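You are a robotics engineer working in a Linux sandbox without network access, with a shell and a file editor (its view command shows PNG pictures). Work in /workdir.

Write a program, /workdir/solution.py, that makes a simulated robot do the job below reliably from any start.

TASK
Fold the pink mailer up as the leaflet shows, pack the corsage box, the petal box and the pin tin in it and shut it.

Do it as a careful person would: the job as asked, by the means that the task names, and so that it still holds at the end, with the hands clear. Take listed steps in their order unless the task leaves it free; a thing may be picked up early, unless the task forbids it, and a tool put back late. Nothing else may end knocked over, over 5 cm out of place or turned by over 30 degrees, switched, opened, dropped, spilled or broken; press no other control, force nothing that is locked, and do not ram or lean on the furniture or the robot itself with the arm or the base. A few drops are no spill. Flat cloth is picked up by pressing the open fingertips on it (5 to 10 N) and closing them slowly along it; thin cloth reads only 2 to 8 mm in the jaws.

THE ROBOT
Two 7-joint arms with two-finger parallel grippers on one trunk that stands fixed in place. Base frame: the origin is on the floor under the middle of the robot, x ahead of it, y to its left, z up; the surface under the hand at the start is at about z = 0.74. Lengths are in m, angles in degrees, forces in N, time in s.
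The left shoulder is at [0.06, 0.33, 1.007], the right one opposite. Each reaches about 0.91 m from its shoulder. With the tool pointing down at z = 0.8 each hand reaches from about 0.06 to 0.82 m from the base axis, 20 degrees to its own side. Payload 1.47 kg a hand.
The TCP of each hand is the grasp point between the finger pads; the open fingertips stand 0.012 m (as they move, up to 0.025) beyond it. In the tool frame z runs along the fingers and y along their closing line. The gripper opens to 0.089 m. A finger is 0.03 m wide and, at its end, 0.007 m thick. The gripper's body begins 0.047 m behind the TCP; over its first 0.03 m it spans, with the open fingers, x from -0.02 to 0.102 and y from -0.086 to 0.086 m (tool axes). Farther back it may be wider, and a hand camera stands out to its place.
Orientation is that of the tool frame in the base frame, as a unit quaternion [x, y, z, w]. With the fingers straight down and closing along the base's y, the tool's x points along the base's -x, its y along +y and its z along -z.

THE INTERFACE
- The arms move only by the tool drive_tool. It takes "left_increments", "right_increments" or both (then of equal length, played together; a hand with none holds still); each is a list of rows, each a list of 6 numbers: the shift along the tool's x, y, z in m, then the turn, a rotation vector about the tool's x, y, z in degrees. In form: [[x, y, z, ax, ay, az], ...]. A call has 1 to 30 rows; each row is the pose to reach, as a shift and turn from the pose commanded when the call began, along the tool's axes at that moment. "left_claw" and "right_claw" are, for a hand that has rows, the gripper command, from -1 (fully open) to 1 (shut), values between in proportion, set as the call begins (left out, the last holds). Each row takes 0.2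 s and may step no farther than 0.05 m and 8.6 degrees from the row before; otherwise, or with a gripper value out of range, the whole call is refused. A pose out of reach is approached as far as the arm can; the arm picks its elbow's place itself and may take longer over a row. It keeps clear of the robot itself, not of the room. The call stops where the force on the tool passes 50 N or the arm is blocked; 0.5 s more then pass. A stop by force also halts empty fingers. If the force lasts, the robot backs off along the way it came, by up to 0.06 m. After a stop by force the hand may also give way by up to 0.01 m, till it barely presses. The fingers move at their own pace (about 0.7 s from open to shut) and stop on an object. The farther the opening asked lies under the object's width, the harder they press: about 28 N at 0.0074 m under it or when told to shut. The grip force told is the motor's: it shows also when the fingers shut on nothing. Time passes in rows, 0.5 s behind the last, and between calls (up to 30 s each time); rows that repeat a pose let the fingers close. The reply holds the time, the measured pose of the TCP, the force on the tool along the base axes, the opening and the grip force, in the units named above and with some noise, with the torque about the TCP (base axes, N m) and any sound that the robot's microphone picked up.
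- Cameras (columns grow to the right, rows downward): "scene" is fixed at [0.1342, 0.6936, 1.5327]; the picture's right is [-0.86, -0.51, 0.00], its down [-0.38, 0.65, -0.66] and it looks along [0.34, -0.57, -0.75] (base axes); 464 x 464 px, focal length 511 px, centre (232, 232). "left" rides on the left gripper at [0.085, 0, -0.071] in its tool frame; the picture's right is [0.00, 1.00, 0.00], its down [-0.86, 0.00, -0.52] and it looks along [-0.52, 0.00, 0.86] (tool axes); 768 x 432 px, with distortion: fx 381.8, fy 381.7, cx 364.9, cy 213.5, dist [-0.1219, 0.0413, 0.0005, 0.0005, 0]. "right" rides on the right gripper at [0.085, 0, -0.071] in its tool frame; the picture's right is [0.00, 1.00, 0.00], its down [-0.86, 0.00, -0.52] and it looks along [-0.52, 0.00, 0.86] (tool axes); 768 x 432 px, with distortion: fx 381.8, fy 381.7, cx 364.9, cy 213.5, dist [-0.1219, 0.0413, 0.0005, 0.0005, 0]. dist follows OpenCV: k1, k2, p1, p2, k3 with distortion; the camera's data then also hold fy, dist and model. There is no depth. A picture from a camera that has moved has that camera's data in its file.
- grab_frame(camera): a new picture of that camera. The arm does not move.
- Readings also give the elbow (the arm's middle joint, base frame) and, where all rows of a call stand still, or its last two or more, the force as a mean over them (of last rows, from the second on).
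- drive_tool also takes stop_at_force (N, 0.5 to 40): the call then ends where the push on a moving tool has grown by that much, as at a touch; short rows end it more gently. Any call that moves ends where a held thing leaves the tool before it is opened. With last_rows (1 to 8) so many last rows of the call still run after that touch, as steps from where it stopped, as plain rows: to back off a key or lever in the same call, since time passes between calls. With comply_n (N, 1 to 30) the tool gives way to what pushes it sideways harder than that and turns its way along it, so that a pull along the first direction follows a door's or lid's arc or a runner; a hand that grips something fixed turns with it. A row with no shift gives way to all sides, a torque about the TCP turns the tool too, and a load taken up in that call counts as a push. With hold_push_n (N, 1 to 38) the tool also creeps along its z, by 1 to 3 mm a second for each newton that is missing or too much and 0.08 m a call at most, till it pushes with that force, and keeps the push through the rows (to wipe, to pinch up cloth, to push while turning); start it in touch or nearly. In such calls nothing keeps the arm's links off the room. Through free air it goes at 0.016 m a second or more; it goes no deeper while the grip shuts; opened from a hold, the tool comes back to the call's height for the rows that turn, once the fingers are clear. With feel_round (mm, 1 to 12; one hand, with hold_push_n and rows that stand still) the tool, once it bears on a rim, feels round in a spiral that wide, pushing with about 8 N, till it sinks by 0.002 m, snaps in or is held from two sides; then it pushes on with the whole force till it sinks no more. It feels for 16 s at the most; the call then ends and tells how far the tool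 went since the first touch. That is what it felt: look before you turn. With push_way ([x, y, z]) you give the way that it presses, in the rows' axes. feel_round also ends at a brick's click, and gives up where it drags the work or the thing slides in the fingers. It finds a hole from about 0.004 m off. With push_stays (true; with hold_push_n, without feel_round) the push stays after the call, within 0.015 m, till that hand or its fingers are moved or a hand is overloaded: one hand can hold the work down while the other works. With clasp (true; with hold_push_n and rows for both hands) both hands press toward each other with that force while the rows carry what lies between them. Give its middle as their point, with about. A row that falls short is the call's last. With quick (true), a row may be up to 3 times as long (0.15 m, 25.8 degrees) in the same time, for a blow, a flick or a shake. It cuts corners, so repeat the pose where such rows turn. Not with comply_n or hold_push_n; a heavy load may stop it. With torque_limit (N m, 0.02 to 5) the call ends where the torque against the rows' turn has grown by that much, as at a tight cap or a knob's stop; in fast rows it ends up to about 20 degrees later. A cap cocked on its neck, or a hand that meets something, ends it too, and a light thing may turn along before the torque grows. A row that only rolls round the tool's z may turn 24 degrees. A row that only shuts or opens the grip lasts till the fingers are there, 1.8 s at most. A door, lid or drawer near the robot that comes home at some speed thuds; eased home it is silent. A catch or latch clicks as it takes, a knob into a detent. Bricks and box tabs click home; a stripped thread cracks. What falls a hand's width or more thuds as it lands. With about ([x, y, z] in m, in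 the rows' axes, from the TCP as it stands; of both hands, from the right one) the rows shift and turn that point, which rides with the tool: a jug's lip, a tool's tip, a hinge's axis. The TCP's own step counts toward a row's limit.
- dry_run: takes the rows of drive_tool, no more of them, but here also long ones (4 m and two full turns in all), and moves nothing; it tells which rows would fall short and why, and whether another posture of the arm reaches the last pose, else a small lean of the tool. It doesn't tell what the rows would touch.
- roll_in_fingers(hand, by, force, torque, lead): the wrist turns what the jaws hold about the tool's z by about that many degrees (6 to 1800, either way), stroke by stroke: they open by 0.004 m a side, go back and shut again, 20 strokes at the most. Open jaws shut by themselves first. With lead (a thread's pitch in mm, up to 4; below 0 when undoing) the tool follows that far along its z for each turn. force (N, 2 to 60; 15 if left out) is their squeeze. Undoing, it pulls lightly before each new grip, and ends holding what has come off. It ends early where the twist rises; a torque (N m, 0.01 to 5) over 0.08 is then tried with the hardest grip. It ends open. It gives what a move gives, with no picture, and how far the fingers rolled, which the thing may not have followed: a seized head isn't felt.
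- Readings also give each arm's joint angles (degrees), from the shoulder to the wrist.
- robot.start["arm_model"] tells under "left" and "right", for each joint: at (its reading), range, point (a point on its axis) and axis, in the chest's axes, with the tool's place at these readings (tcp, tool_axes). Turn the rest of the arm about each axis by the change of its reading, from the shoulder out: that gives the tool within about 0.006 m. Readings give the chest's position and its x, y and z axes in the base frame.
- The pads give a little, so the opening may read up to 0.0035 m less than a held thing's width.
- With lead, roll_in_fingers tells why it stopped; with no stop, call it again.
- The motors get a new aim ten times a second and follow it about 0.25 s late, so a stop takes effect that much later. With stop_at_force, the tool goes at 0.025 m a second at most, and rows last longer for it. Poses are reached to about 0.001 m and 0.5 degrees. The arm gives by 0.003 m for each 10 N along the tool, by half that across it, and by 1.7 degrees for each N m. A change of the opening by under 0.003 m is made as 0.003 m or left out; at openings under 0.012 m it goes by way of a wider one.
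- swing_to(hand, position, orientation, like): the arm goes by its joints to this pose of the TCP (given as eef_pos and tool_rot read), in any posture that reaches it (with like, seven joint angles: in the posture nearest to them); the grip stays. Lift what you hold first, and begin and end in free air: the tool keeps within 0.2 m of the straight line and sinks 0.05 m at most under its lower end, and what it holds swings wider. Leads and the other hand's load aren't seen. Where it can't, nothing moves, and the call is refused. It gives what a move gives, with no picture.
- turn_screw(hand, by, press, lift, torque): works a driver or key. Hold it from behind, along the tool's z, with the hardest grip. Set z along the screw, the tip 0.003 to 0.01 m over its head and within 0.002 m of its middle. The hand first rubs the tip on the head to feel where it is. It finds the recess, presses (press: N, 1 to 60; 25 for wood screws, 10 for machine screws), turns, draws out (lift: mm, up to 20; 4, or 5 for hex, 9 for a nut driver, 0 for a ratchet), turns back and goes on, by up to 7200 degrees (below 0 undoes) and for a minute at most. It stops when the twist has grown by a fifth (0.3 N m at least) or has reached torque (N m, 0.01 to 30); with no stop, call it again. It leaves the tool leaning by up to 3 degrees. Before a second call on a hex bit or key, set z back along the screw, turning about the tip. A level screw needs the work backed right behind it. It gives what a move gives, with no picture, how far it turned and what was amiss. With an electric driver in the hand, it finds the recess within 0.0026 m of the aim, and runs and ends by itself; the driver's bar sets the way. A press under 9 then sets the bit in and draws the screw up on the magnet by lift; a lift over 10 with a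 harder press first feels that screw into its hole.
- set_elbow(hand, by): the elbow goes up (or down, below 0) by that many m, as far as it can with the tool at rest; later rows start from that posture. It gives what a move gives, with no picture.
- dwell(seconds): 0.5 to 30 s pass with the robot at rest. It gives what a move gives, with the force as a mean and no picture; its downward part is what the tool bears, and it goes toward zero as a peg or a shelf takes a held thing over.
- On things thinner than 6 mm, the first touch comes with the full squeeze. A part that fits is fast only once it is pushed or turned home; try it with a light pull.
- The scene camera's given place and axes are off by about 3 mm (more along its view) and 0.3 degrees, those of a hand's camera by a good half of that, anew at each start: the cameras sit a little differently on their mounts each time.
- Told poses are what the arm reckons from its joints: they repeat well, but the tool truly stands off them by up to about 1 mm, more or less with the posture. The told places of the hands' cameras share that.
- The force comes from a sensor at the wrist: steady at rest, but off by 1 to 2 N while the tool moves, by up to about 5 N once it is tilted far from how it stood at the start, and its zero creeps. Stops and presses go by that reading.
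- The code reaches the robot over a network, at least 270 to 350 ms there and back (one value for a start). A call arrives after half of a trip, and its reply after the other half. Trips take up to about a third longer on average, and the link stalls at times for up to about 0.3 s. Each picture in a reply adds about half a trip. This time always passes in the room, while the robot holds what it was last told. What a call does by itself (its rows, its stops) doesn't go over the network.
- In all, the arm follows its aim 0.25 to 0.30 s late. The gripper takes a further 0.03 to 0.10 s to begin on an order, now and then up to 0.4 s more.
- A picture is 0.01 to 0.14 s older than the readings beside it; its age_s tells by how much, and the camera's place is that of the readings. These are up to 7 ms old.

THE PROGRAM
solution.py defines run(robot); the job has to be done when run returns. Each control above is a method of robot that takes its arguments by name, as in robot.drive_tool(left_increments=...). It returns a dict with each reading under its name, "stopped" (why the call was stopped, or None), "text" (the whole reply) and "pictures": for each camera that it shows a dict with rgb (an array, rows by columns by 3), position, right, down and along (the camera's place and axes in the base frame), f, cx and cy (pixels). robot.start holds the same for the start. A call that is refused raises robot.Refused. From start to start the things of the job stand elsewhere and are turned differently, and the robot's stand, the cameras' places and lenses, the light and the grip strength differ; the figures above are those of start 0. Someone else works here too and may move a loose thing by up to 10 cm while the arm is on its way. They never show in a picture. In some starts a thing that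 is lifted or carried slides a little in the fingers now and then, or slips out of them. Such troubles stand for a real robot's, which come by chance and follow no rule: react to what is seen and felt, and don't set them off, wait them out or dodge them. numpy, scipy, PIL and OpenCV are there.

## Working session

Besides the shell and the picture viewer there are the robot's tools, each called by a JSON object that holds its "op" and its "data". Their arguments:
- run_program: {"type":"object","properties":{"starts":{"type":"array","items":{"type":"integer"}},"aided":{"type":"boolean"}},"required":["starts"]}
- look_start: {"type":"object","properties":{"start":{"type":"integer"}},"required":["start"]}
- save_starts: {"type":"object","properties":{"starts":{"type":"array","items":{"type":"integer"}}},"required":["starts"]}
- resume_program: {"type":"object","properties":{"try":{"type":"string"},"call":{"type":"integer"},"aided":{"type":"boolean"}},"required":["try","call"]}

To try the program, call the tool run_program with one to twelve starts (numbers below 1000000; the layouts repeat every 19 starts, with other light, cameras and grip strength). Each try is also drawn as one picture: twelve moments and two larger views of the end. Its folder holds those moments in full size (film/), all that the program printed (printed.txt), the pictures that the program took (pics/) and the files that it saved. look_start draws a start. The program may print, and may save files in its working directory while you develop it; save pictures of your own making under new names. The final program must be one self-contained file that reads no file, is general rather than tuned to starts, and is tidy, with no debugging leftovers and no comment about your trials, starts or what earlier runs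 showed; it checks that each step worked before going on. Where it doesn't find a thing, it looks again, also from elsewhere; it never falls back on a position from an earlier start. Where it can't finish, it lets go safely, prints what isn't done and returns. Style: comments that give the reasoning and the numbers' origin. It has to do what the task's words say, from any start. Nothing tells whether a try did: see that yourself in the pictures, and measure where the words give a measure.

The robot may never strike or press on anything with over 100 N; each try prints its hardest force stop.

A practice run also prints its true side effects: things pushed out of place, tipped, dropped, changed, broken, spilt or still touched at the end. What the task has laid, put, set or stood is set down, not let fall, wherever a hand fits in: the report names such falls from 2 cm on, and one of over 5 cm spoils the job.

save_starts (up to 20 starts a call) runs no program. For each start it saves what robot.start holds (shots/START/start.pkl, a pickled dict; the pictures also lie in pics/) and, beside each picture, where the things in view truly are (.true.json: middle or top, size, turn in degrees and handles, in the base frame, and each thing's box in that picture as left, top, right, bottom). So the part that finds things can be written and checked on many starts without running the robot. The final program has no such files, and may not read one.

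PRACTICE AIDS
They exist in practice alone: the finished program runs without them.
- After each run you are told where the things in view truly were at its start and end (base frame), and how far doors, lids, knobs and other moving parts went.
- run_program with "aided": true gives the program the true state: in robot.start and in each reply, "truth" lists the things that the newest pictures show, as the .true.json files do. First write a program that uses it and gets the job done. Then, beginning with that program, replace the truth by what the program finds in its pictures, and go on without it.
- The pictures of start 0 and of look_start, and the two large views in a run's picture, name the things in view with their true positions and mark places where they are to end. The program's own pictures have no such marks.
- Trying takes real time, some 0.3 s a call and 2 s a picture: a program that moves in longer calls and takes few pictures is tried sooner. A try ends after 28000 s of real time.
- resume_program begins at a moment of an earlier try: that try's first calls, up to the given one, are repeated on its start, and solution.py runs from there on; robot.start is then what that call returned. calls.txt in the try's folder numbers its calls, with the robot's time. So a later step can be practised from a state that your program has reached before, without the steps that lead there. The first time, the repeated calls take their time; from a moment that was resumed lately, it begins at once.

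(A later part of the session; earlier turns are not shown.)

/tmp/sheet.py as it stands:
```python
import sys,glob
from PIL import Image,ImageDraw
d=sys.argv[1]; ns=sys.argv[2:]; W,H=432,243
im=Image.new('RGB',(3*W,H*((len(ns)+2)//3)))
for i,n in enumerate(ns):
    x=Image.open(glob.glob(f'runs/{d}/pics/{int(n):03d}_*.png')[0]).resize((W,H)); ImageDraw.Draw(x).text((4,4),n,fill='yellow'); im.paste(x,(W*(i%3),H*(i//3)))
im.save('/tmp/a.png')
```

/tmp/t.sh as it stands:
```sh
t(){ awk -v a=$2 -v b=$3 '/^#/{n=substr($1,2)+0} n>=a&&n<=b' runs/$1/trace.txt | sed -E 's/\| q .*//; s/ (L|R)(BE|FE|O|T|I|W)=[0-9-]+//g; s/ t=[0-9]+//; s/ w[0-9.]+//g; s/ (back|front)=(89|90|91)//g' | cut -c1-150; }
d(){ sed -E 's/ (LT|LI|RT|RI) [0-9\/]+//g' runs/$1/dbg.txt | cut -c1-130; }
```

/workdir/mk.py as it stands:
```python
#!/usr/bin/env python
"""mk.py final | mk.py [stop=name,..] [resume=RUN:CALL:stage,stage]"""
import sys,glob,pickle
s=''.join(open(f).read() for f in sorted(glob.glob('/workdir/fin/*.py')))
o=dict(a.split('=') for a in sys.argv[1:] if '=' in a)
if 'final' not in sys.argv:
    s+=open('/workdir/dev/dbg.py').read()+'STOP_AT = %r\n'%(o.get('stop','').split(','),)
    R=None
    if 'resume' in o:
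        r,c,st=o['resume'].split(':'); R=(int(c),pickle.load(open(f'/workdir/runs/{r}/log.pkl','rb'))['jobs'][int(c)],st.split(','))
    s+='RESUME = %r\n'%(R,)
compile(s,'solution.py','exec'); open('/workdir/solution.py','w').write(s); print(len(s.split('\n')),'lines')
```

View /workdir/runs/110_start147/film.png

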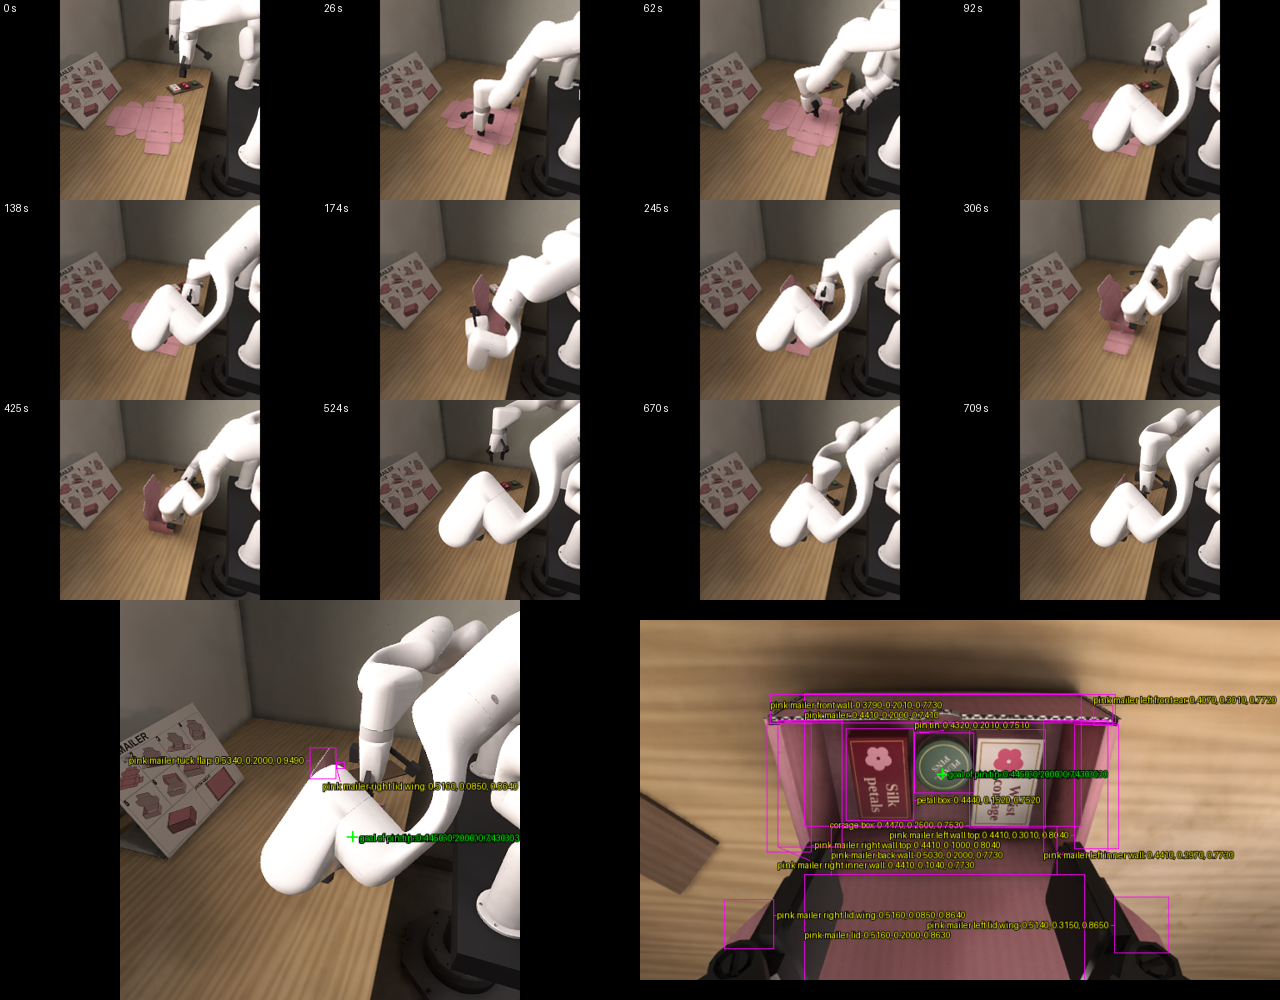

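```bash
cd /workdir && python mk.py resume=100_start147:250:put_pet_60_-185_-140,pack_things && cat dev/dbg.py
```

```text
2077 lines


# ======== development only
import pickle, sys, traceback
LOG = {'views': [], 'fits': [], 'calls': []}
NAMES = {'front wall': 'front', 'back wall': 'back', 'lid': 'lid', 'tuck flap': 'flap'}
for _s, _n in (('left', 'L'), ('right', 'R')):
    for _a, _b in (('front ear', 'front ear'), ('back ear', 'back ear'), ('outer wall', 'outer'), ('wall top', 'top'), ('inner wall', 'inner'), ('lid wing', 'wing')): NAMES[_s + ' ' + _a] = _n + ' ' + _b
SEEN = set()
import builtins
def print(*a):
    line = ' '.join(map(str, a))
    with open('dbg.txt', 'a') as o: o.write(line + '\n')
    if not line.startswith(('fit', '==', '  mounts', '  things')) and 'click' not in line: builtins.print(line)
class Spy:
    def __init__(self, robot): self.r, self.start, self.Refused, self.T, self.n, self.t = robot, robot.start, robot.Refused, {}, 0, 0
    def __getattr__(self, name):
        def f(**kw):
            r = getattr(self.r, name)(**kw); self.n += 1; self.t = r.get('time', self.t)
            for t in r.get('truth', []):
                k = t['name'].replace('pink mailer ', '')
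                if k == 'pink mailer': self.T.update(x=t['centre'][0], y=t['centre'][1], psi=wrap(t['yaw'] + 90), tilt=t['tilt'])
                elif k in NAMES and 'now' in t: self.T[NAMES[k]] = t['now']
                elif k in ITEMS: self.T[k] = (*t['centre'], t['yaw'], t['tilt'])
            if name != 'grab_frame':
                LOG['calls'].append((self.n, name, kw, {k: v for k, v in r.items() if k not in ('pictures', 'truth')}))
                fr = [x for x in traceback.extract_stack() if x.name not in ('f', 'call', 'play', 'go', 'both', '<module>', 'wrapped', '<lambda>', 'grip', 'release', 'rows_clear_of_wall')][-1]
                line = '#%d t=%.0f %s:%d' % (self.n, self.t, fr.name, fr.lineno)
                for h in ('left', 'right'):
                    p = V(*r[h + '_eef_pos']); p = Frame(self.T['x'], self.T['y'], self.T['psi']).local(p) if 'x' in self.T else p
                    line += ' | %s %s F%s w%.1f' % (h[0], np.round(p * 1000).astype(int).tolist(), np.round(r[h + '_force']).astype(int).tolist(), r[h + '_opening'] * 1000)
                line += ' | ' + ' '.join('%s=%.0f' % (short(k), v) for k, v in self.T.items() if k in PANELS and abs(v) > 1.5)
                line += ' | q %s %s' % tuple(np.round(r[h + '_joint angles']).astype(int).tolist() for h in ('left', 'right')) + ' ey%.0f' % (1000 * r['right_elbow'][1]) + (' ' + name.upper() if name != 'drive_tool' else '')
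                notes = [l for l in r['text'].split('\n') if l.strip() and 'joints allow' not in l and not l.startswith(('left_', 'right_', 'time', 'chest', 'truth', 'stops so far')) and 'as much as was asked' not in l]
                notes = [l for l in notes if not (l.startswith('hardest') and l in SEEN)]; SEEN.update(notes)
                with open('trace.txt', 'a') as o: o.write(line + ''.join('\n   >> ' + l for l in notes) + '\n')
                for l in [l for l in notes[:2] if 'clear' not in fr.name]: print('  #%d %s: %s' % (self.n, fr.name, l[:110]))
            return r
        return f
def short(k): return ''.join(w[0] for w in k.split()).upper() if ' ' in k else k
_view, _find, _calibrate = Job.view, find_mailer, calibrate
def view(self, camera, reply=None):
    v = _view(self, camera, reply); v.tag = (self.robot.n if reply is None else 0, camera)
    LOG['views'].append(dict(tag=v.tag, mount=self.mounts[camera].copy(), wood=v.wood_colour, hands=[(self.pose(s).tcp, self.pose(s).R, self.opening(s)) for s in HAND]))
    return v
Job.view = view
def find_mailer(views, state, spread, sweeps=()):
    sw = [k for c in sweeps for k in c[0]]
    fit = s, e, share, count = _find(views, state, spread, sweeps); T = SPY.T
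    LOG['fits'].append(dict(tags=[v.tag for v in views], state=dict(state), spread=spread, sweeps=sweeps, fit=(dict(s), e, share, count), truth=dict(T)))
    line = 'fit #%d q=%.2f n=%d' % (SPY.n, share, count)
    if 'x' in T:
        line += ' err %.1f %.1f %.1f' % (1e3 * (s['x'] - T['x']), 1e3 * (s['y'] - T['y']), s['psi'] - T['psi'])
        line += ''.join(' %s %.0f/%.0f' % (short(k), s.get(k, 0), T[k]) for k in PANELS if k in T and (abs(s.get(k, 0) - T[k]) > 3 or k in sw))
    else: line += ' %.3f %.3f %.1f' % (s['x'], s['y'], s['psi']) + ''.join(' %s %.0f' % (short(k), s[k]) for k in sw)
    print(line); return fit
def logged(fn):
    def wrapped(job, *a):
        print('== %s%s #%d t=%.0f' % (fn.__name__, a if a else '', SPY.n, SPY.t))
        LOG.setdefault('jobs', {})[SPY.n] = pickle.dumps({k: v for k, v in vars(job).items() if k not in ('robot', 'last', 'aim', 'edge', 'linkage', 'station')} | {'edge': job.edge and (*job.edge.o[:2], job.edge.psi), 'station': job.station and (*job.station.o[:2], job.station.psi), 'az': {s: job.aim[s].az for s in HAND}})
        if fn.__name__ in STOP_AT: raise GiveUp('stop for the test')
        r = fn(job, *a)
        if fn.__name__ == 'calibrate': print('  mounts', *[np.round(job.mounts[h] * (1e3, 1e3, 1e3, 1, 1, 1), 1) for h in HAND.values()], 'edge', np.round(job.edge.o[:2], 4), round(job.edge.psi, 1), 'err', [round(float(job.state[k] - SPY.T.get(k, 0)), 4) for k in ('x', 'y', 'psi')])
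        if fn.__name__ == 'pack': print('  things', [(n[:3], np.round(job.box.local(V(f['x'], f['y'], 0))[:2] * 1000).tolist(), n in SPY.T and np.round(Frame(SPY.T['x'], SPY.T['y'], SPY.T['psi']).local(SPY.T[n][:3]) * 1000).tolist()) for n, f in job.things.items()])
        return r
    return wrapped
for _n in 'survey calibrate lift_front crease_front fold_back fold_ears raise_side square_back roll_side pack slide_off_wall hunt fold_lid_parts shut_lid tuck_flap'.split(): globals()[_n] = logged(globals()[_n])
def reloc(job):
    job.things.pop('petal box', None); job.relocate()
def dropper(key, y):
    name = next(n for n in ITEMS if n.startswith(key))
    def stage(job):
        _go = Job.go
        def go(self, s, *poses, **k):
            f = sys._getframe(1)
            if f.f_code.co_name == 'pack' and f.f_locals['name'] == name and 'D' in f.f_locals and len(poses) == 2 and abs(poses[1].p[2] - f.f_locals['D'].p[2] - 0.016) < 1e-6:
                Job.go = _go
                a, b = self.aim[-1], poses[0]; ya, yb = (self.box.local(P.p)[1] for P in (a, b))
                _go(self, -1, a.toward(b, min(1, (y / 1000 - ya) / (yb - ya)))); self.grip(-1, ITEMS[name].width + 0.01)
                self.robot.grab_frame(camera='left'); print('== DROPPED', name, SPY.T.get(name) and np.round(Frame(SPY.T['x'], SPY.T['y'], SPY.T['psi']).local(V(*SPY.T[name][:3])) * 1000), SPY.T.get(name, [0] * 5)[3:])
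                raise Slip('dropped for the test')
            return _go(self, s, *poses, **k)
        Job.go = go
    return stage
def putter(key, x, y, az):
    name = next(n for n in ITEMS if n.startswith(key))
    def stage(job):
        _go = Job.go
        def go(self, s, *poses, **k):
            f = sys._getframe(1)
            if f.f_code.co_name == 'pack' and f.f_locals['name'] == name and 'D' in f.f_locals and len(poses) == 2 and abs(poses[1].p[2] - f.f_locals['D'].p[2] - 0.016) < 1e-6:
                Job.go = _go
                at = self.aim[-1].at; M = self.box
                _go(self, -1, M.pose((-0.03, -0.27, 0.13), az, at=at), M.pose((x / 1000, -0.27, 0.045), az, at=at), M.pose((x / 1000, y / 1000, 0.045), az, at=at)); self.grip(-1, ITEMS[name].width + 0.01)
                _go(self, -1, M.pose((x / 1000, -0.27, 0.05), az, at=at), M.pose((-0.03, -0.27, 0.13), az, at=at), gate(M))
                print('== DROPPED', name)
                raise Slip('dropped for the test')
            return _go(self, s, *poses, **k)
        Job.go = go
    return stage
import sys
_run = run
def run(robot):
    global SPY
    SPY = Spy(robot)
    try:
        if RESUME:
            job = Job(SPY); d = pickle.loads(RESUME[1]); SPY.n = RESUME[0]
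            az = d.pop('az'); e = d.pop('edge'); st = d.pop('station', (0.44, 0.2, 0)); job.station = st and Frame(*st); vars(job).update(d); job.locked |= {k for k in PANELS if all(job.tabs.values()) and k not in ('floor', 'lid', 'flap', 'L wing', 'R wing')}; job.state.update(dict.fromkeys(job.locked, 90)); job.edge = Frame(*e)
            for f in job.things.values(): f.setdefault('z', GROUND)
            for s in HAND: job.aim[s].az = az[s]; job.sync(s)
            try:
                for st in RESUME[2]: (dropper(st.split('_')[1], float(st.split('_')[2])) if st.startswith('drop_') else putter(st.split('_')[1], *map(float, st.split('_')[2:])) if st.startswith('put_') else globals()[st])(job)
                print('done')
            except (GiveUp, Hitch) as e: print('Stopped', e)
        else: _run(SPY)
    finally: pickle.dump(LOG, open('log.pkl', 'wb'))
```

{"op": "resume_program", "data": {"try": "100_start147", "call": 250, "aided": true}}

```text
start 147: the program ran to its end; ended at 715 s after 109 calls; force stops 0; side effects: none; picture: runs/111_start147/film.png
truly, at the start (base frame, m): pink mailer middle [0.524, 0.228, 0.741], turned -78.0 degrees; corsage box middle [0.531, -0.099, 0.756], turned -46.0 degrees; pink mailer inside top [0.528, 0.229, 0.743], turned -78.0 degrees; petal box middle [0.47, -0.159, 0.755], turned -46.0 degrees; pin tin middle [0.409, -0.218, 0.754], turned -46.0 degrees; pink mailer front wall middle [0.434, 0.208, 0.741], turned to 0.0 degrees (shut 90.0, open 0.0); order board middle [0.47, -0.159, 0.743], turned -46.0 degrees; pink mailer right front ear middle [0.462, 0.084, 0.741], turned to -0.0 degrees (shut 90.0, open 0.0); pink mailer left front ear middle [0.407, 0.333, 0.741], turned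 to -0.0 degrees (shut 90.0, open 0.0); pink mailer right outer wall middle [0.553, 0.096, 0.741], turned to 0.0 degrees (shut 90.0, open 0.0); pink mailer right wall top middle [0.56, 0.062, 0.741], turned to 0.0 degrees (shut 90.0, open 0.0); pink mailer left outer wall middle [0.495, 0.36, 0.741], turned to 0.0 degrees (shut 90.0, open 0.0); pink mailer back wall middle [0.615, 0.248, 0.741], turned to -0.0 degrees (shut 90.0, open 0.0); pink mailer right inner wall middle [0.568, 0.028, 0.741], turned to 0.0 degrees (shut 90.0, open 0.0); pink mailer left wall top middle [0.488, 0.394, 0.741], turned to 0.0 degrees (shut 90.0, open 0.0); pink mailer right back ear middle [0.641, 0.123, 0.741], turned to 0.0 degrees (shut 90.0, open 0.0)
truly, at the end (base frame, m): pink mailer middle [0.441, 0.2, 0.741], turned -90.0 degrees; corsage box middle [0.444, 0.25, 0.753], turned -1.0 degrees; pink mailer inside top [0.445, 0.2, 0.743], turned -90.0 degrees; petal box middle [0.446, 0.152, 0.752], turned 0.0 degrees; pin tin middle [0.432, 0.202, 0.751], turned -46.0 degrees; pink mailer lid middle [0.514, 0.2, 0.864], turned to -9.3 degrees (shut 90.0, open 0.0); pink mailer tuck flap middle [0.529, 0.2, 0.95], turned to 0.2 degrees (shut 90.0, open 0.0); pink mailer front wall middle [0.379, 0.201, 0.773], turned to 89.8 degrees (shut 90.0, open 0.0); pink mailer left wall top middle [0.441, 0.301, 0.804], turned to 92.9 degrees (shut 90.0, open 0.0); pink mailer right wall top middle [0.441, 0.1, 0.804], turned to 92.6 degrees (shut 90.0, open 0.0); pink mailer left lid wing middle [0.512, 0.315, 0.865], turned to 6.8 degrees (shut 90.0, open 0.0); pink mailer right lid wing middle [0.513, 0.085, 0.864], turned to 0.1 degrees (shut 90.0, open 0.0); pink mailer back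 wall middle [0.503, 0.2, 0.773], turned to 89.2 degrees (shut 90.0, open 0.0); pink mailer left inner wall middle [0.441, 0.297, 0.773], turned to 86.4 degrees (shut 90.0, open 0.0); pink mailer right inner wall middle [0.441, 0.104, 0.773], turned to 86.8 degrees (shut 90.0, open 0.0); pink mailer right front ear middle [0.406, 0.1, 0.772], turned to 89.5 degrees (shut 90.0, open 0.0)
truly, parts that move: pink mailer front wall turns from 90 (shut) to 0 (open) degrees: 0 at the start, 0 to 90.2 on the way, 89.8 at the end; pink mailer right front ear turns from 90 (shut) to 0 (open) degrees: -0 at the start, -0 to 89.5 on the way, 89.5 at the end; pink mailer left front ear turns from 90 (shut) to 0 (open) degrees: -0 at the start, -0 to 89.5 on the way, 89.5 at the end; pink mailer right outer wall turns from 90 (shut) to 0 (open) degrees: 0 at the start, 0 to 89.6 on the way, 89.6 at the end; pink mailer right wall top turns from 90 (shut) to 0 (open) degrees: 0 at the start, 0 to 92.7 on the way, 92.6 at the end; pink mailer left outer wall turns from 90 (shut) to 0 (open) degrees: 0 at the start, 0 to 89.6 on the way, 89.6 at the end; pink mailer back wall turns from 90 (shut) to 0 (open) degrees: -0 at the start, -0 to 89.5 on the way, 89.2 at the end; pink mailer right inner wall turns from 90 (shut) to 0 (open) degrees: 0 at the start, 0 to 86.8 on the way, 86.8 at the end
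packing the petal box: dropped for the test; looking again
packing the petal box: trying again
  #311 pack: stopped in row 10 (right hand): the held thing left the tool; the commanded pose is now the measured one
packing the petal box: stopped in row 10 (right hand): the held thing left the tool; the commanded pose is now the measured one; looking again
packing the petal box: trying again
done
```

```bash
cd /workdir && python mk.py resume=100_start147:266:drop_pin_-75,pack_things,close_box
```

```text
2077 lines
```

{"op": "resume_program", "data": {"try": "100_start147", "call": 266, "aided": true}}

```text
start 147: the program ran to its end; ended at 657 s after 82 calls; force stops 1, the hardest at 52 N; side effects: order pins was dropped, not set down; pin tin was let fall 9 cm into its place; picture: runs/112_start147/film.png
truly, at the start (base frame, m): pink mailer middle [0.524, 0.228, 0.741], turned -78.0 degrees; corsage box middle [0.531, -0.099, 0.756], turned -46.0 degrees; pink mailer inside top [0.528, 0.229, 0.743], turned -78.0 degrees; petal box middle [0.47, -0.159, 0.755], turned -46.0 degrees; pin tin middle [0.409, -0.218, 0.754], turned -46.0 degrees; pink mailer front wall middle [0.434, 0.208, 0.741], turned to 0.0 degrees (shut 90.0, open 0.0); order board middle [0.47, -0.159, 0.743], turned -46.0 degrees; pink mailer right front ear middle [0.462, 0.084, 0.741], turned to -0.0 degrees (shut 90.0, open 0.0); pink mailer left front ear middle [0.407, 0.333, 0.741], turned to -0.0 degrees (shut 90.0, open 0.0); pink mailer right outer wall middle [0.553, 0.096, 0.741], turned to 0.0 degrees (shut 90.0, open 0.0); pink mailer right wall top middle [0.56, 0.062, 0.741], turned to 0.0 degrees (shut 90.0, open 0.0); pink mailer left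 outer wall middle [0.495, 0.36, 0.741], turned to 0.0 degrees (shut 90.0, open 0.0); pink mailer back wall middle [0.615, 0.248, 0.741], turned to -0.0 degrees (shut 90.0, open 0.0); pink mailer right inner wall middle [0.568, 0.028, 0.741], turned to 0.0 degrees (shut 90.0, open 0.0); pink mailer left wall top middle [0.488, 0.394, 0.741], turned to 0.0 degrees (shut 90.0, open 0.0); pink mailer right back ear middle [0.641, 0.123, 0.741], turned to 0.0 degrees (shut 90.0, open 0.0)
truly, at the end (base frame, m): pink mailer middle [0.441, 0.2, 0.741], turned -90.0 degrees; corsage box middle [0.445, 0.249, 0.753], turned 0.0 degrees; pink mailer inside top [0.445, 0.2, 0.743], turned -90.0 degrees; petal box middle [0.444, 0.161, 0.752], turned -7.0 degrees; pin tin middle [0.425, 0.126, 0.766], turned -20.0 degrees; pink mailer left lid wing middle [0.509, 0.315, 0.865], turned to 6.8 degrees (shut 90.0, open 0.0); pink mailer left wall top middle [0.441, 0.3, 0.804], turned to 93.1 degrees (shut 90.0, open 0.0); pink mailer left outer wall middle [0.441, 0.303, 0.773], turned to 89.6 degrees (shut 90.0, open 0.0); pink mailer left inner wall middle [0.441, 0.296, 0.773], turned to 86.3 degrees (shut 90.0, open 0.0); pink mailer tuck flap middle [0.524, 0.2, 0.951], turned to 0.2 degrees (shut 90.0, open 0.0); pink mailer lid middle [0.512, 0.2, 0.864], turned to -7.3 degrees (shut 90.0, open 0.0); pink mailer front wall middle [0.38, 0.2, 0.773], turned to 89.9 degrees (shut 90.0, open 0.0); pink mailer back wall middle [0.503, 0.2, 0.773], turned to 89.3 degrees (shut 90.0, open 0.0); order board middle [0.47, -0.159, 0.743], turned -46.0 degrees; pink mailer right wall top middle [0.442, 0.1, 0.804], turned to 92.5 degrees (shut 90.0, open 0.0); pink mailer right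 lid wing middle [0.512, 0.085, 0.865], turned to 0.1 degrees (shut 90.0, open 0.0)
truly, parts that move: pink mailer front wall turns from 90 (shut) to 0 (open) degrees: 0 at the start, 0 to 89.9 on the way, 89.9 at the end; pink mailer right front ear turns from 90 (shut) to 0 (open) degrees: -0 at the start, -0 to 89.5 on the way, 89.5 at the end; pink mailer left front ear turns from 90 (shut) to 0 (open) degrees: -0 at the start, -0 to 89.5 on the way, 89.5 at the end; pink mailer right outer wall turns from 90 (shut) to 0 (open) degrees: 0 at the start, 0 to 89.6 on the way, 89.6 at the end; pink mailer right wall top turns from 90 (shut) to 0 (open) degrees: 0 at the start, 0 to 92.7 on the way, 92.5 at the end; pink mailer left outer wall turns from 90 (shut) to 0 (open) degrees: 0 at the start, 0 to 89.6 on the way, 89.6 at the end; pink mailer back wall turns from 90 (shut) to 0 (open) degrees: -0 at the start, -0 to 89.3 on the way, 89.3 at the end; pink mailer right inner wall turns from 90 (shut) to 0 (open) degrees: 0 at the start, 0 to 86.8 on the way, 86.8 at the end
packing the pin tin: dropped for the test; looking again
packing the pin tin: trying again
  #313 sight: stopped in row 3 (right hand): the force on the tool passed its limit at 52 N (the readings are from after the
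packing the pin tin: stopped in row 3 (right hand): the force on the tool passed its limit at 52 N (the readings are from after the stop); the commanded pose is now the measured one; looking again
packing the pin tin: trying again
Stopped the pin tin can no longer be found
```

```bash
cd /workdir && . /tmp/t.sh; d 112 | cut -c1-160 | head -50; t 112 290 325 | cut -c1-130; ls runs/112_start147/pics | tail -40 | tr '\n' ' '
```

```text
356_right.json 356_right.png 357_scene.json 357_scene.png 359_right.json 359_right.png 365_scene.json 365_scene.png 366_right.json 366_right.png 367_left.json 367_left.png 372_left.json 372_left.png 373_right.json 373_right.png 378_right.json 378_right.png 379_left.json 379_left.png 382_right.json 382_right.png 383_scene.json 383_scene.png 385_right.json 385_right.png 386_scene.json 386_scene.png 388_right.json 388_right.png 389_scene.json 389_scene.png 391_right.json 391_right.png 392_scene.json 392_scene.png 394_right.json 394_right.png 395_scene.json 395_scene.png sed: can't read runs/112/dbg.txt: No such file or directory
awk: fatal: cannot open file `runs/112/trace.txt' for reading: No such file or directory
```

```bash
cd /workdir && cat /tmp/t.sh; cut -c1-160 runs/112_start147/dbg.txt | head -50; cut -c1-110 runs/112_start147/trace.txt | sed -n '14,70p'; ls runs/112_start147/pics | grep png | tr '\n' ' '
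```

```text
t(){ awk -v a=$2 -v b=$3 '/^#/{n=substr($1,2)+0} n>=a&&n<=b' runs/$1/trace.txt | sed -E 's/\| q .*//; s/ (L|R)(BE|FE|O|T|I|W)=[0-9-]+//g; s/ t=[0-9]+//; s/ w[0-9.]+//g; s/ (back|front)=(89|90|91)//g' | cut -c1-150; }
d(){ sed -E 's/ (LT|LI|RT|RI) [0-9\/]+//g' runs/$1/dbg.txt | cut -c1-130; }
== pack('pin tin',) #266 t=0
fit #275 q=0.94 n=144 err 0.7 0.8 0.1 LT 90/93 LI 90/86 RI 90/87
== DROPPED pin tin [-16. -74.  26.] (-20.0, 87)
packing the pin tin: dropped for the test; looking again
fit #291 q=0.97 n=400 err 0.8 0.0 -0.1 lid -8/-7 LT 90/93 LI 90/86 LW 6/7 RI 90/87
packing the pin tin: trying again
== pack('pin tin',) #291 t=573
== hunt('pin tin',) #293 t=578
fit #297 q=0.86 n=305 err -0.4 0.8 -0.2 LT 90/93 LI 90/86 RI 90/87
  #313 sight: stopped in row 3 (right hand): the force on the tool passed its limit at 52 N (the readings are from after the
packing the pin tin: stopped in row 3 (right hand): the force on the tool passed its limit at 52 N (the readings are from after the stop); the commanded pose is
fit #326 q=0.97 n=402 err 0.9 -0.1 0.0 lid -8/-7 LT 90/93 LI 90/86 LW 6/7 RI 90/87
packing the pin tin: trying again
== pack('pin tin',) #326 t=623
== hunt('pin tin',) #328 t=628
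fit #332 q=0.87 n=305 err -0.6 1.0 -0.2 LT 90/93 LI 90/86 RI 90/87
Stopped the pin tin can no longer be found
#283 t=563 clear:1028 | l [-19, 282, 259] F[-2, 0, 1] w42.0 | r [-32, -420, 32] F[1, 0, 0] w67.2 | lid=-7 fron
#284 t=567 clear:1034 | l [-19, 282, 259] F[-3, 0, 1] w42.0 | r [-31, -420, 240] F[1, 0, 0] w67.2 | lid=-7 fro
#288 t=571 swing:830 | l [-19, 282, 259] F[-2, 0, 1] w42.0 | r [-16, -248, 240] F[1, 0, 0] w67.2 | lid=-7 fron
#289 t=573 swing:830 | l [-16, 232, 240] F[-2, 0, 1] w42.0 | r [-16, -248, 240] F[0, 0, 0] w67.2 | lid=-7 fron
#292 t=577 swing:830 | l [-18, 241, 210] F[-3, 0, 1] w42.0 | r [-16, -247, 240] F[0, 0, 0] w67.2 | lid=-7 fron
#293 t=578 swing:830 | l [-18, 241, 211] F[-3, 0, 1] w42.0 | r [-16, -247, 240] F[0, 0, 0] w67.2 | lid=-7 fron
#294 t=580 hunt:1535 | l [-18, 241, 210] F[-2, 0, 1] w42.0 | r [-29, -250, 195] F[1, 0, 0] w80.4 | lid=-7 fron
#295 t=583 look_into_box:1524 | l [-19, 241, 211] F[-3, 0, 1] w42.0 | r [-29, 0, 170] F[0, 0, 0] w80.1 | lid=-
#298 t=587 hunt:1537 | l [-18, 241, 210] F[-3, 0, 1] w42.0 | r [-32, -249, 195] F[1, 1, 0] w80.4 | lid=-7 fron
#299 t=589 hunt:1542 | l [-18, 241, 211] F[-3, 0, 1] w42.0 | r [-12, -270, 271] F[0, 1, 0] w80.4 | lid=-7 fron
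#302 t=592 hunt:1542 | l [-18, 240, 211] F[-3, 0, 1] w42.0 | r [-12, -449, 270] F[0, 0, 0] w80.1 | lid=-7 fron
#305 t=596 hunt:1542 | l [-19, 241, 211] F[-3, 0, 1] w42.0 | r [159, -349, 271] F[1, 1, 0] w80.4 | lid=-7 fron
#308 t=602 hunt:1542 | l [-18, 241, 211] F[-3, 0, 1] w42.0 | r [-141, -349, 270] F[1, 0, 0] w80.4 | lid=-7 fro
#311 t=606 sight:1613 | l [-18, 241, 211] F[-3, 0, 1] w42.0 | r [-184, -654, 162] F[1, 0, 0] w80.4 | lid=-7 fr
#313 t=608 sight:1613 | l [-18, 240, 211] F[-2, 0, 1] w42.0 | r [-202, -678, 161] F[1, 6, 2] w80.4 | lid=-7 fr
   >> stopped in row 3 (right hand): the force on the tool passed its limit at 52 N (the readings are from aft
#314 t=609 clear:1028 | l [-18, 241, 210] F[-2, 0, 1] w54.1 | r [-202, -678, 161] F[2, 7, 0] w80.4 | lid=-7 fr
#315 t=611 clear:1034 | l [-18, 282, 259] F[-2, 0, 1] w54.1 | r [-202, -678, 161] F[2, 7, 0] w80.4 | lid=-7 fr
#316 t=613 clear:1028 | l [-18, 281, 259] F[-2, 0, 1] w54.1 | r [-202, -678, 161] F[1, 0, 0] w85.2 | lid=-7 fr
#317 t=615 clear:1034 | l [-18, 281, 259] F[-2, 0, 1] w54.1 | r [-202, -677, 239] F[1, 4, -2] w85.2 | lid=-7 f
#321 t=618 swing:830 | l [-18, 281, 259] F[-2, 0, 1] w54.1 | r [-202, -676, 330] F[1, 0, 0] w85.2 | lid=-7 fro
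#322 t=621 swing:830 | l [-18, 281, 259] F[-2, 0, 1] w54.1 | r [-16, -248, 330] F[1, 0, 0] w85.2 | lid=-7 fron
#323 t=622 swing_safely:861 | l [-18, 281, 259] F[-2, 0, 1] w54.1 | r [-16, -247, 240] F[0, 0, 0] w85.2 | lid=
#324 t=623 swing:830 | l [-15, 233, 240] F[-2, 0, 1] w54.1 | r [-16, -247, 240] F[0, 0, 0] w85.2 | lid=-7 fron
#327 t=627 swing:830 | l [-19, 240, 210] F[-2, 0, 0] w54.1 | r [-16, -247, 240] F[0, 0, 0] w85.2 | lid=-7 fron
#328 t=628 swing:830 | l [-19, 240, 210] F[-2, 0, 1] w54.1 | r [-16, -247, 240] F[0, 0, 0] w85.2 | lid=-7 fron
#329 t=631 hunt:1535 | l [-19, 240, 210] F[-3, 0, 1] w54.1 | r [-28, -250, 194] F[0, 1, 0] w80.4 | lid=-7 fron
#330 t=633 look_into_box:1524 | l [-19, 240, 210] F[-2, 0, 1] w54.1 | r [-29, 1, 171] F[1, 1, 0] w80.4 | lid=-
#333 t=637 hunt:1537 | l [-19, 240, 210] F[-2, 0, 1] w54.1 | r [-32, -248, 195] F[1, 1, 0] w80.4 | lid=-7 fron
#334 t=639 hunt:1542 | l [-19, 240, 210] F[-2, 0, 0] w54.1 | r [-11, -269, 270] F[0, 0, 0] w80.4 | lid=-7 fron
#337 t=642 hunt:1542 | l [-19, 240, 210] F[-2, 0, 1] w54.1 | r [-10, -449, 269] F[0, 1, 0] w80.4 | lid=-7 fron
#340 t=646 hunt:1542 | l [-19, 240, 210] F[-2, 0, 1] w54.1 | r [159, -348, 270] F[0, 1, 0] w80.4 | lid=-7 fron
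#343 t=652 hunt:1542 | l [-19, 240, 210] F[-3, 0, 1] w54.1 | r [-141, -349, 269] F[1, 0, 0] w80.4 | lid=-7 fro
#346 t=656 hunt:1542 | l [-19, 240, 210] F[-2, 0, 1] w54.1 | r [110, -549, 270] F[1, 1, 0] w80.4 | lid=-7 fron
312_left.png 315_right.png 321_left.png 324_left.png 332_scene.png 333_right.png 334_left.png 337_left.png 338_right.png 343_right.png 344_left.png 347_right.png 348_scene.png 350_right.png 351_scene.png 353_right.png 354_scene.png 356_right.png 357_scene.png 359_right.png 365_scene.png 366_right.png 367_left.png 372_left.png 373_right.png 378_right.png 379_left.png 382_right.png 383_scene.png 385_right.png 386_scene.png 388_right.png 389_scene.png 391_right.png 392_scene.png 394_right.png 395_scene.png 
```

```bash
cd /workdir && python /tmp/sheet.py 112_start147 343 344 356 357 359 365 2>&1 | tail -3; cat fin/d_find.py | sed -n '60,157p'; cat fin/f_job.py | sed -n '1,188p'
```

```text
    if len(points) < 25:
        return None
    x, dy = np.array(points).T
    line = V(0, np.median(x))
    for band in (0.02, 0.006, 0.003):
        near = abs(x - np.polyval(line, dy)) < band
        if near.sum() < 20:
            return None
        line = np.polyfit(dy[near], x[near], 1)
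    return Frame(line[1], y, -math.degrees(math.atan(line[0])))


GROUND = TABLE + 0.0045    # things lie on the board (6 mm) or on the box's floor (3 mm)


class Item:
    """Something to pack: its size, its colour against the wood, and its place in the box."""

    def __init__(self, size, colour, y, lean, round_=False):
        (self.length, self.width, self.height), self.colour, self.y, self.lean = size, colour, y, lean
        self.round = round_
        if round_:
            self.base = np.array([cs(a) * self.width / 2 for a in range(0, 360, 20)])
        else:
            self.base = np.array([(1, 1), (1, -1), (-1, -1), (-1, 1)]) * V(self.length, self.width) / 2

    def faces(self, state):
        xy = self.base @ spin((0, 0, 1), state['psi'])[:2, :2].T + (state['x'], state['y'])
        low, high = (np.c_[xy, np.full(len(xy), state['z'] + z)] for z in (0, self.height))
        return [high] + [np.array([low[i - 1], low[i], high[i], high[i - 1]]) for i in range(len(xy))]

    def mask(self, view, free):
        """Its colour, with the print on it filled in."""
        found = self.colour(view, view.a * free, view.b * free).astype(np.uint8)
        found = cv2.morphologyEx(found, cv2.MORPH_OPEN, np.ones((2, 2), np.uint8))
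        return cv2.morphologyEx(found, cv2.MORPH_CLOSE, np.ones((5, 5), np.uint8))


def is_white(view, a, b):
    return (a < -0.06) & (a + b > 0.02) & (view.light > -0.5)


def is_red(view, a, b):
    """Dark red lies at a = 0.7. Its gold border and its sheen, at 0.4, are taken in from there."""
    reddish = (a > 0.31) & (view.light > -2.2)
    labels = cv2.connectedComponents(reddish.astype(np.uint8))[1]
    return np.isin(labels, labels[reddish & (a > 0.55)])


def is_green(view, a, b):
    """The tin is glossy, and pales to (-0.26, 0.2) where it mirrors the lamp.
    Wood whose red is cut off by glare looks as green as that, and is left out."""
    return (a < -0.14) & (a + b < 0.02) & (view.light > -2.2) & ~view.full


# In the order of packing. They lie side by side within 0.077 m of the middle,
# since the lid's wings come down beside them. The outer two go in with the wrist
# leaning toward the middle, which keeps the knuckles off the side walls.
# The first goes to the far end, so that the second is not carried over it.
ITEMS = {'corsage box': Item((0.08, 0.05, 0.02), is_white, 0.051, -12),
         'petal box': Item((0.075, 0.045, 0.018), is_red, -0.0505, 8),
         'pin tin': Item((0.045, 0.045, 0.017), is_green, -0.001, 0, round_=True)}


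def find_item(view, item, mailer, around=(0.45, 0), within=0.5, ground=GROUND):
    """Where the item lies in the area given, or None. 'match' is the overlap of its top with its colour
    patch, 'whole' whether most of that is in sight, and 'near' whether the camera is within 0.5 m.
    The mailer's walls are left out, since their shade is reddish and their cut edges are white."""
    free = view.free > 0
    if mailer:
        free &= cv2.dilate(view.outline(faces(mailer)[2:]), np.ones((9, 9), np.uint8)) == 0
    _, labels, stats, middles = cv2.connectedComponentsWithStats(item.mask(view, free))
    found = []
    for k in np.flatnonzero(stats[1:, cv2.CC_STAT_AREA] > 40) + 1:
        p = view.on_plane(middles[k], ground + item.height)[0]
        if not 0.15 < p[0] < 0.8 or np.linalg.norm(p[:2] - around) > within or view.project(p)[1] < 0.03:
            continue
        patch = np.zeros(labels.shape, np.uint8)
        cv2.fillConvexPoly(patch, cv2.convexHull(cv2.findNonZero((labels == k).astype(np.uint8))), 1)
        patch, state = (patch > 0) & free, {'x': p[0], 'y': p[1], 'z': ground, 'psi': 0}
        if not 0.3 < patch.sum() / (view.outline(item.faces(state)).sum() + 1) < 2:
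            continue

        def match(s):
            """Its sides take on the colour of what they face, so they count neither way."""
            top, body = (view.outline(item.faces(s)[:n]) > 0 for n in (1, None))
            return np.count_nonzero(top & patch) / (np.count_nonzero(top & free | patch & ~body) + 1)

        steps = {'x': 0.004, 'y': 0.004}
        if not item.round:
            state = max(({**state, 'psi': a} for a in range(0, 180, 15)), key=match)
            steps['psi'] = 6
        state, overlap = climb(match, state, steps, 3)
        if overlap > 0.7:
            top = item.faces(state)[0]
            whole = view.inside(view.project(top)[0]).all() and free[view.outline([top]) > 0].mean() > 0.7
            found.append({**state, 'match': overlap, 'whole': whole, 'near': view.project(p)[1] < 0.5})
    return max(found, key=lambda f: f['match'] + 0.2 * f['whole'], default=None)


# ---------------------------------------------------------------- looking, holding, trying again

WORK_Y = 0.2


def watch_pose(M, s, lean=55):
    """Out of the way at the box's side, with the box in the hand's camera, and not too near the shoulder."""
    P = M.pose((-0.02, 0.24 * s, 0.21), -90 * s, (0, lean * s))
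    return P.moved((max(0, 0.41 - P.p[0]), 0, 0))


def hold_pose(M, s):
    """Pinching the front wall from above, leaning out so that the other hand has room."""
    return M.pose((-0.0615, 0.056 * s, 0.052), -90 * s, (0, 35 * s))


class Job(Arms):
    """The arms together with what is known of the scene."""

    def __init__(self, robot):
        super().__init__(robot)
        self.mounts = {camera: np.zeros(6) for camera in robot.start['pictures']}
        self.woods, self.calibrated = {}, False
        self.state = {}       # the mailer: x, y, psi and the angles of the hinges worked so far
        self.things = {}      # where each thing to pack was last seen
        self.loose = set()    # the things that were picked up and have not been set down
        self.edge = None      # the table's front edge
        self.station = None   # where the mailer is to stand for the work in hand
        self.tabs = {1: 0, -1: 0}   # clicks heard from each side wall's two tabs
        self.locked = set()   # the hinges that those tabs hold at 90 degrees
        self.holder = None    # the hand that has the front wall

    @property
    def box(self):
        return Frame(self.state['x'], self.state['y'], self.state['psi'])

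    def angle(self, name):
        return self.state.get(name, 0)

    @property
    def lid_angle(self):
        """Against the table: 90 upright, 180 shut."""
        return self.angle('back') + self.angle('lid')

    def update(self, state):
        """Takes on what is newly known of the mailer. The things in it have moved with it."""
        carried = [(self.things[name], self.box) for name in self.things if self.state and is_inside(self, name)]
        self.state = {**self.state, **state}
        for f, old in carried:
            x, y, _ = self.box.pt(*old.local(V(f['x'], f['y'], TABLE)))
            f.update(x=x, y=y, psi=f['psi'] + self.box.psi - old.psi)

    def view(self, camera, reply=None):
        picture = (reply or self.robot.grab_frame(camera=camera))['pictures'][camera]
        blocks = [part for s in HAND for part in gripper_parts(self.pose(s), self.opening(s))]
        view = View(picture, self.mounts[camera], self.woods.get(camera), blocks)
        self.woods[camera] = view.wood_colour
        return view

    def fit(self, views, expect=None, sweeps=(), least=0.5):
        """Updates the mailer's state if the pictures pin it down to 3 mm and
        confirm the `least` share of its outline; tells whether they did."""
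        guess = {**self.state, **(expect or {})}
        unsure = [*(expect or ()), *(k for changes in sweeps for k in changes[0])]
        spread = {**{k: 4 for k in guess if k not in self.locked}, **dict.fromkeys(unsure, 12),
                  'x': 0.02, 'y': 0.02, 'psi': 6}
        state, errors, share, count = find_mailer(views, guess, spread, sweeps)
        if share < least or count < 50 or max(errors['x'], errors['y']) > 0.003:
            return False
        self.update(state)
        return True

    def look(self, expect=None, sweeps=()):
        """Measures the mailer with both hands' cameras. `expect` gives what the last moves should
        have changed, `sweeps` what else may have come of them."""
        for s in HAND:
            if s != self.holder:
                self.unwind(s)
                self.sync(s)
        if not self.fit([self.view(HAND[s]) for s in HAND], expect, sweeps):
            self.state.update(expect or {})
            raise Hitch('the mailer is not seen as expected')
        return self.box

    def relocate(self):
        """Finds the mailer wherever it is and however its folds stand, from more than one place."""
        sweeps = sweep(-60, 110, *(k for k in PANELS if k in self.state and k not in self.locked))
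        for shift in ((0, 0, 0.03), (0.05, 0.03, 0.07), (-0.03, -0.03, 0.05)):
            views = [self.view(camera) for camera in self.mounts]
            self.update(search_mailer(views, self.state))
            M = Frame(self.state['x'], self.state['y'], 0)
            for s in (-1, 1):
                self.swing_safely(s, watch_pose(M, s).moved(shift))
            if self.fit([self.view(HAND[s]) for s in HAND], sweeps=sweeps):
                return
        raise GiveUp('the mailer can no longer be made out')

    def park(self, s):
        self.travel(s, watch_pose(self.box, s))

    def hold(self, s, press=0.003, grasp=hold_pose):
        """Takes the front wall with this hand, pressing the box lightly onto the table, and parks the other.
        The pinch squares the box to the hand, so the frame returned is exact along x."""
        if self.holder != s:
            self.let_go()
            for _ in range(3):
                M = self.box
                self.play({s: self.line(self.aim[s], [hold_pose(M, s).up(0.13)]),
                           -s: self.line(self.aim[-s], [watch_pose(M, -s)])}, {s: 0.04})
                if self.look().gap(M) < 0.025:
                    break
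            P = grasp(self.box, s)
            self.go(s, P.up(0.05))
            self.go(s, P, step=0.012)
            self.pinch(s, 'front wall')
            self.holder = s
        self.go(s, grasp(self.box, s).up(-press))
        return self.box

    def let_go(self):
        if self.holder:
            s, self.holder = self.holder, None
            P = self.aim[s].up(0.003)
            self.go(s, P)
            self.release(s, 0.03, P.up(0.11))

    def choose_station(self, x, outline, turn=0):
        """Both arms work best with the mailer at y = 0.2. It goes farther left, turning by `turn` degrees a metre,
        where its outline would come within 0.085 m of a thing: the board reaches 0.071 m from those on it."""
        y = WORK_Y
        for name, f in self.things.items():
            if f['y'] < WORK_Y and not is_inside(self, name):
                left = 0.085 ** 2 - (x + outline[:, 0] - f['x']) ** 2
                y = max([y, *(f['y'] - outline[left > 0, 1] + np.sqrt(left[left > 0]))])
        self.station = Frame(x, y, turn * (y - WORK_Y))
        return self.station

    def shift(self, s):
        """Slides the box by its front wall to its station, by the way that is farthest from the things."""
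        if self.station.gap(self.box) > 0.012:
            (x0, y0, _), (x, y, _), psi = self.hold(s, press=0).o, self.station.o, self.station.psi
            corner = Frame(x0, y, psi) if y > y0 else Frame(x, y0, psi)
            self.go(s, hold_pose(corner, s), hold_pose(self.station, s), step=0.012, turn=3)
            self.update({'x': x, 'y': y, 'psi': psi})

    def drag(self, s):
        self.shift(s)
        self.let_go()

    def clear(self):
        """Lets go of everything and raises both hands out of the work. A lifted blank is set down first."""
        holder, self.holder = self.holder, None
        for s in sorted(HAND, key=lambda s: (s == holder, -self.aim[s].tcp[2])):
            self.sync(s)
            if s == holder and self.aim[s].tcp[2] > TABLE + 0.07:
                self.go(s, self.aim[s].up(TABLE + 0.05 - self.aim[s].tcp[2]), step=0.015)
            self.grip(s, min(0.085, self.opening(s) + 0.012))
            if self.aim[s].tcp[2] > TABLE + 0.28:
                continue
            # Along the fingers if that is free, else straight up, else away from the other arm.
            for out in (self.aim[s].back(0.05), self.aim[s].up(0.05), self.aim[s].moved((0.03, 0.04 * s, 0.03))):
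                try:
                    self.go(s, *(drawn_in(s, out.up(z)) for z in (0, max(0.02, TABLE + 0.24 - out.tcp[2]))), step=0.015)
                    break
                except Hitch:
                    continue

    def achieve(self, what, done, action, *arguments, tries=4):
        """Repeats an action until `done` says so. After a hitch the hands are cleared and the mailer is found anew."""
        lost = False
        for left in range(tries, -1, -1):
            try:
                if lost:
                    self.clear()
                    self.relocate()
                lost = False
                if done():
                    return
                if 0 < left < tries:
                    print('%s: trying again' % what)
                if left:
                    action(self, *arguments)
            except Hitch as hitch:
                print('%s: %s; looking again' % (what, hitch))
                lost = True
        raise GiveUp(what + ' did not work')
```

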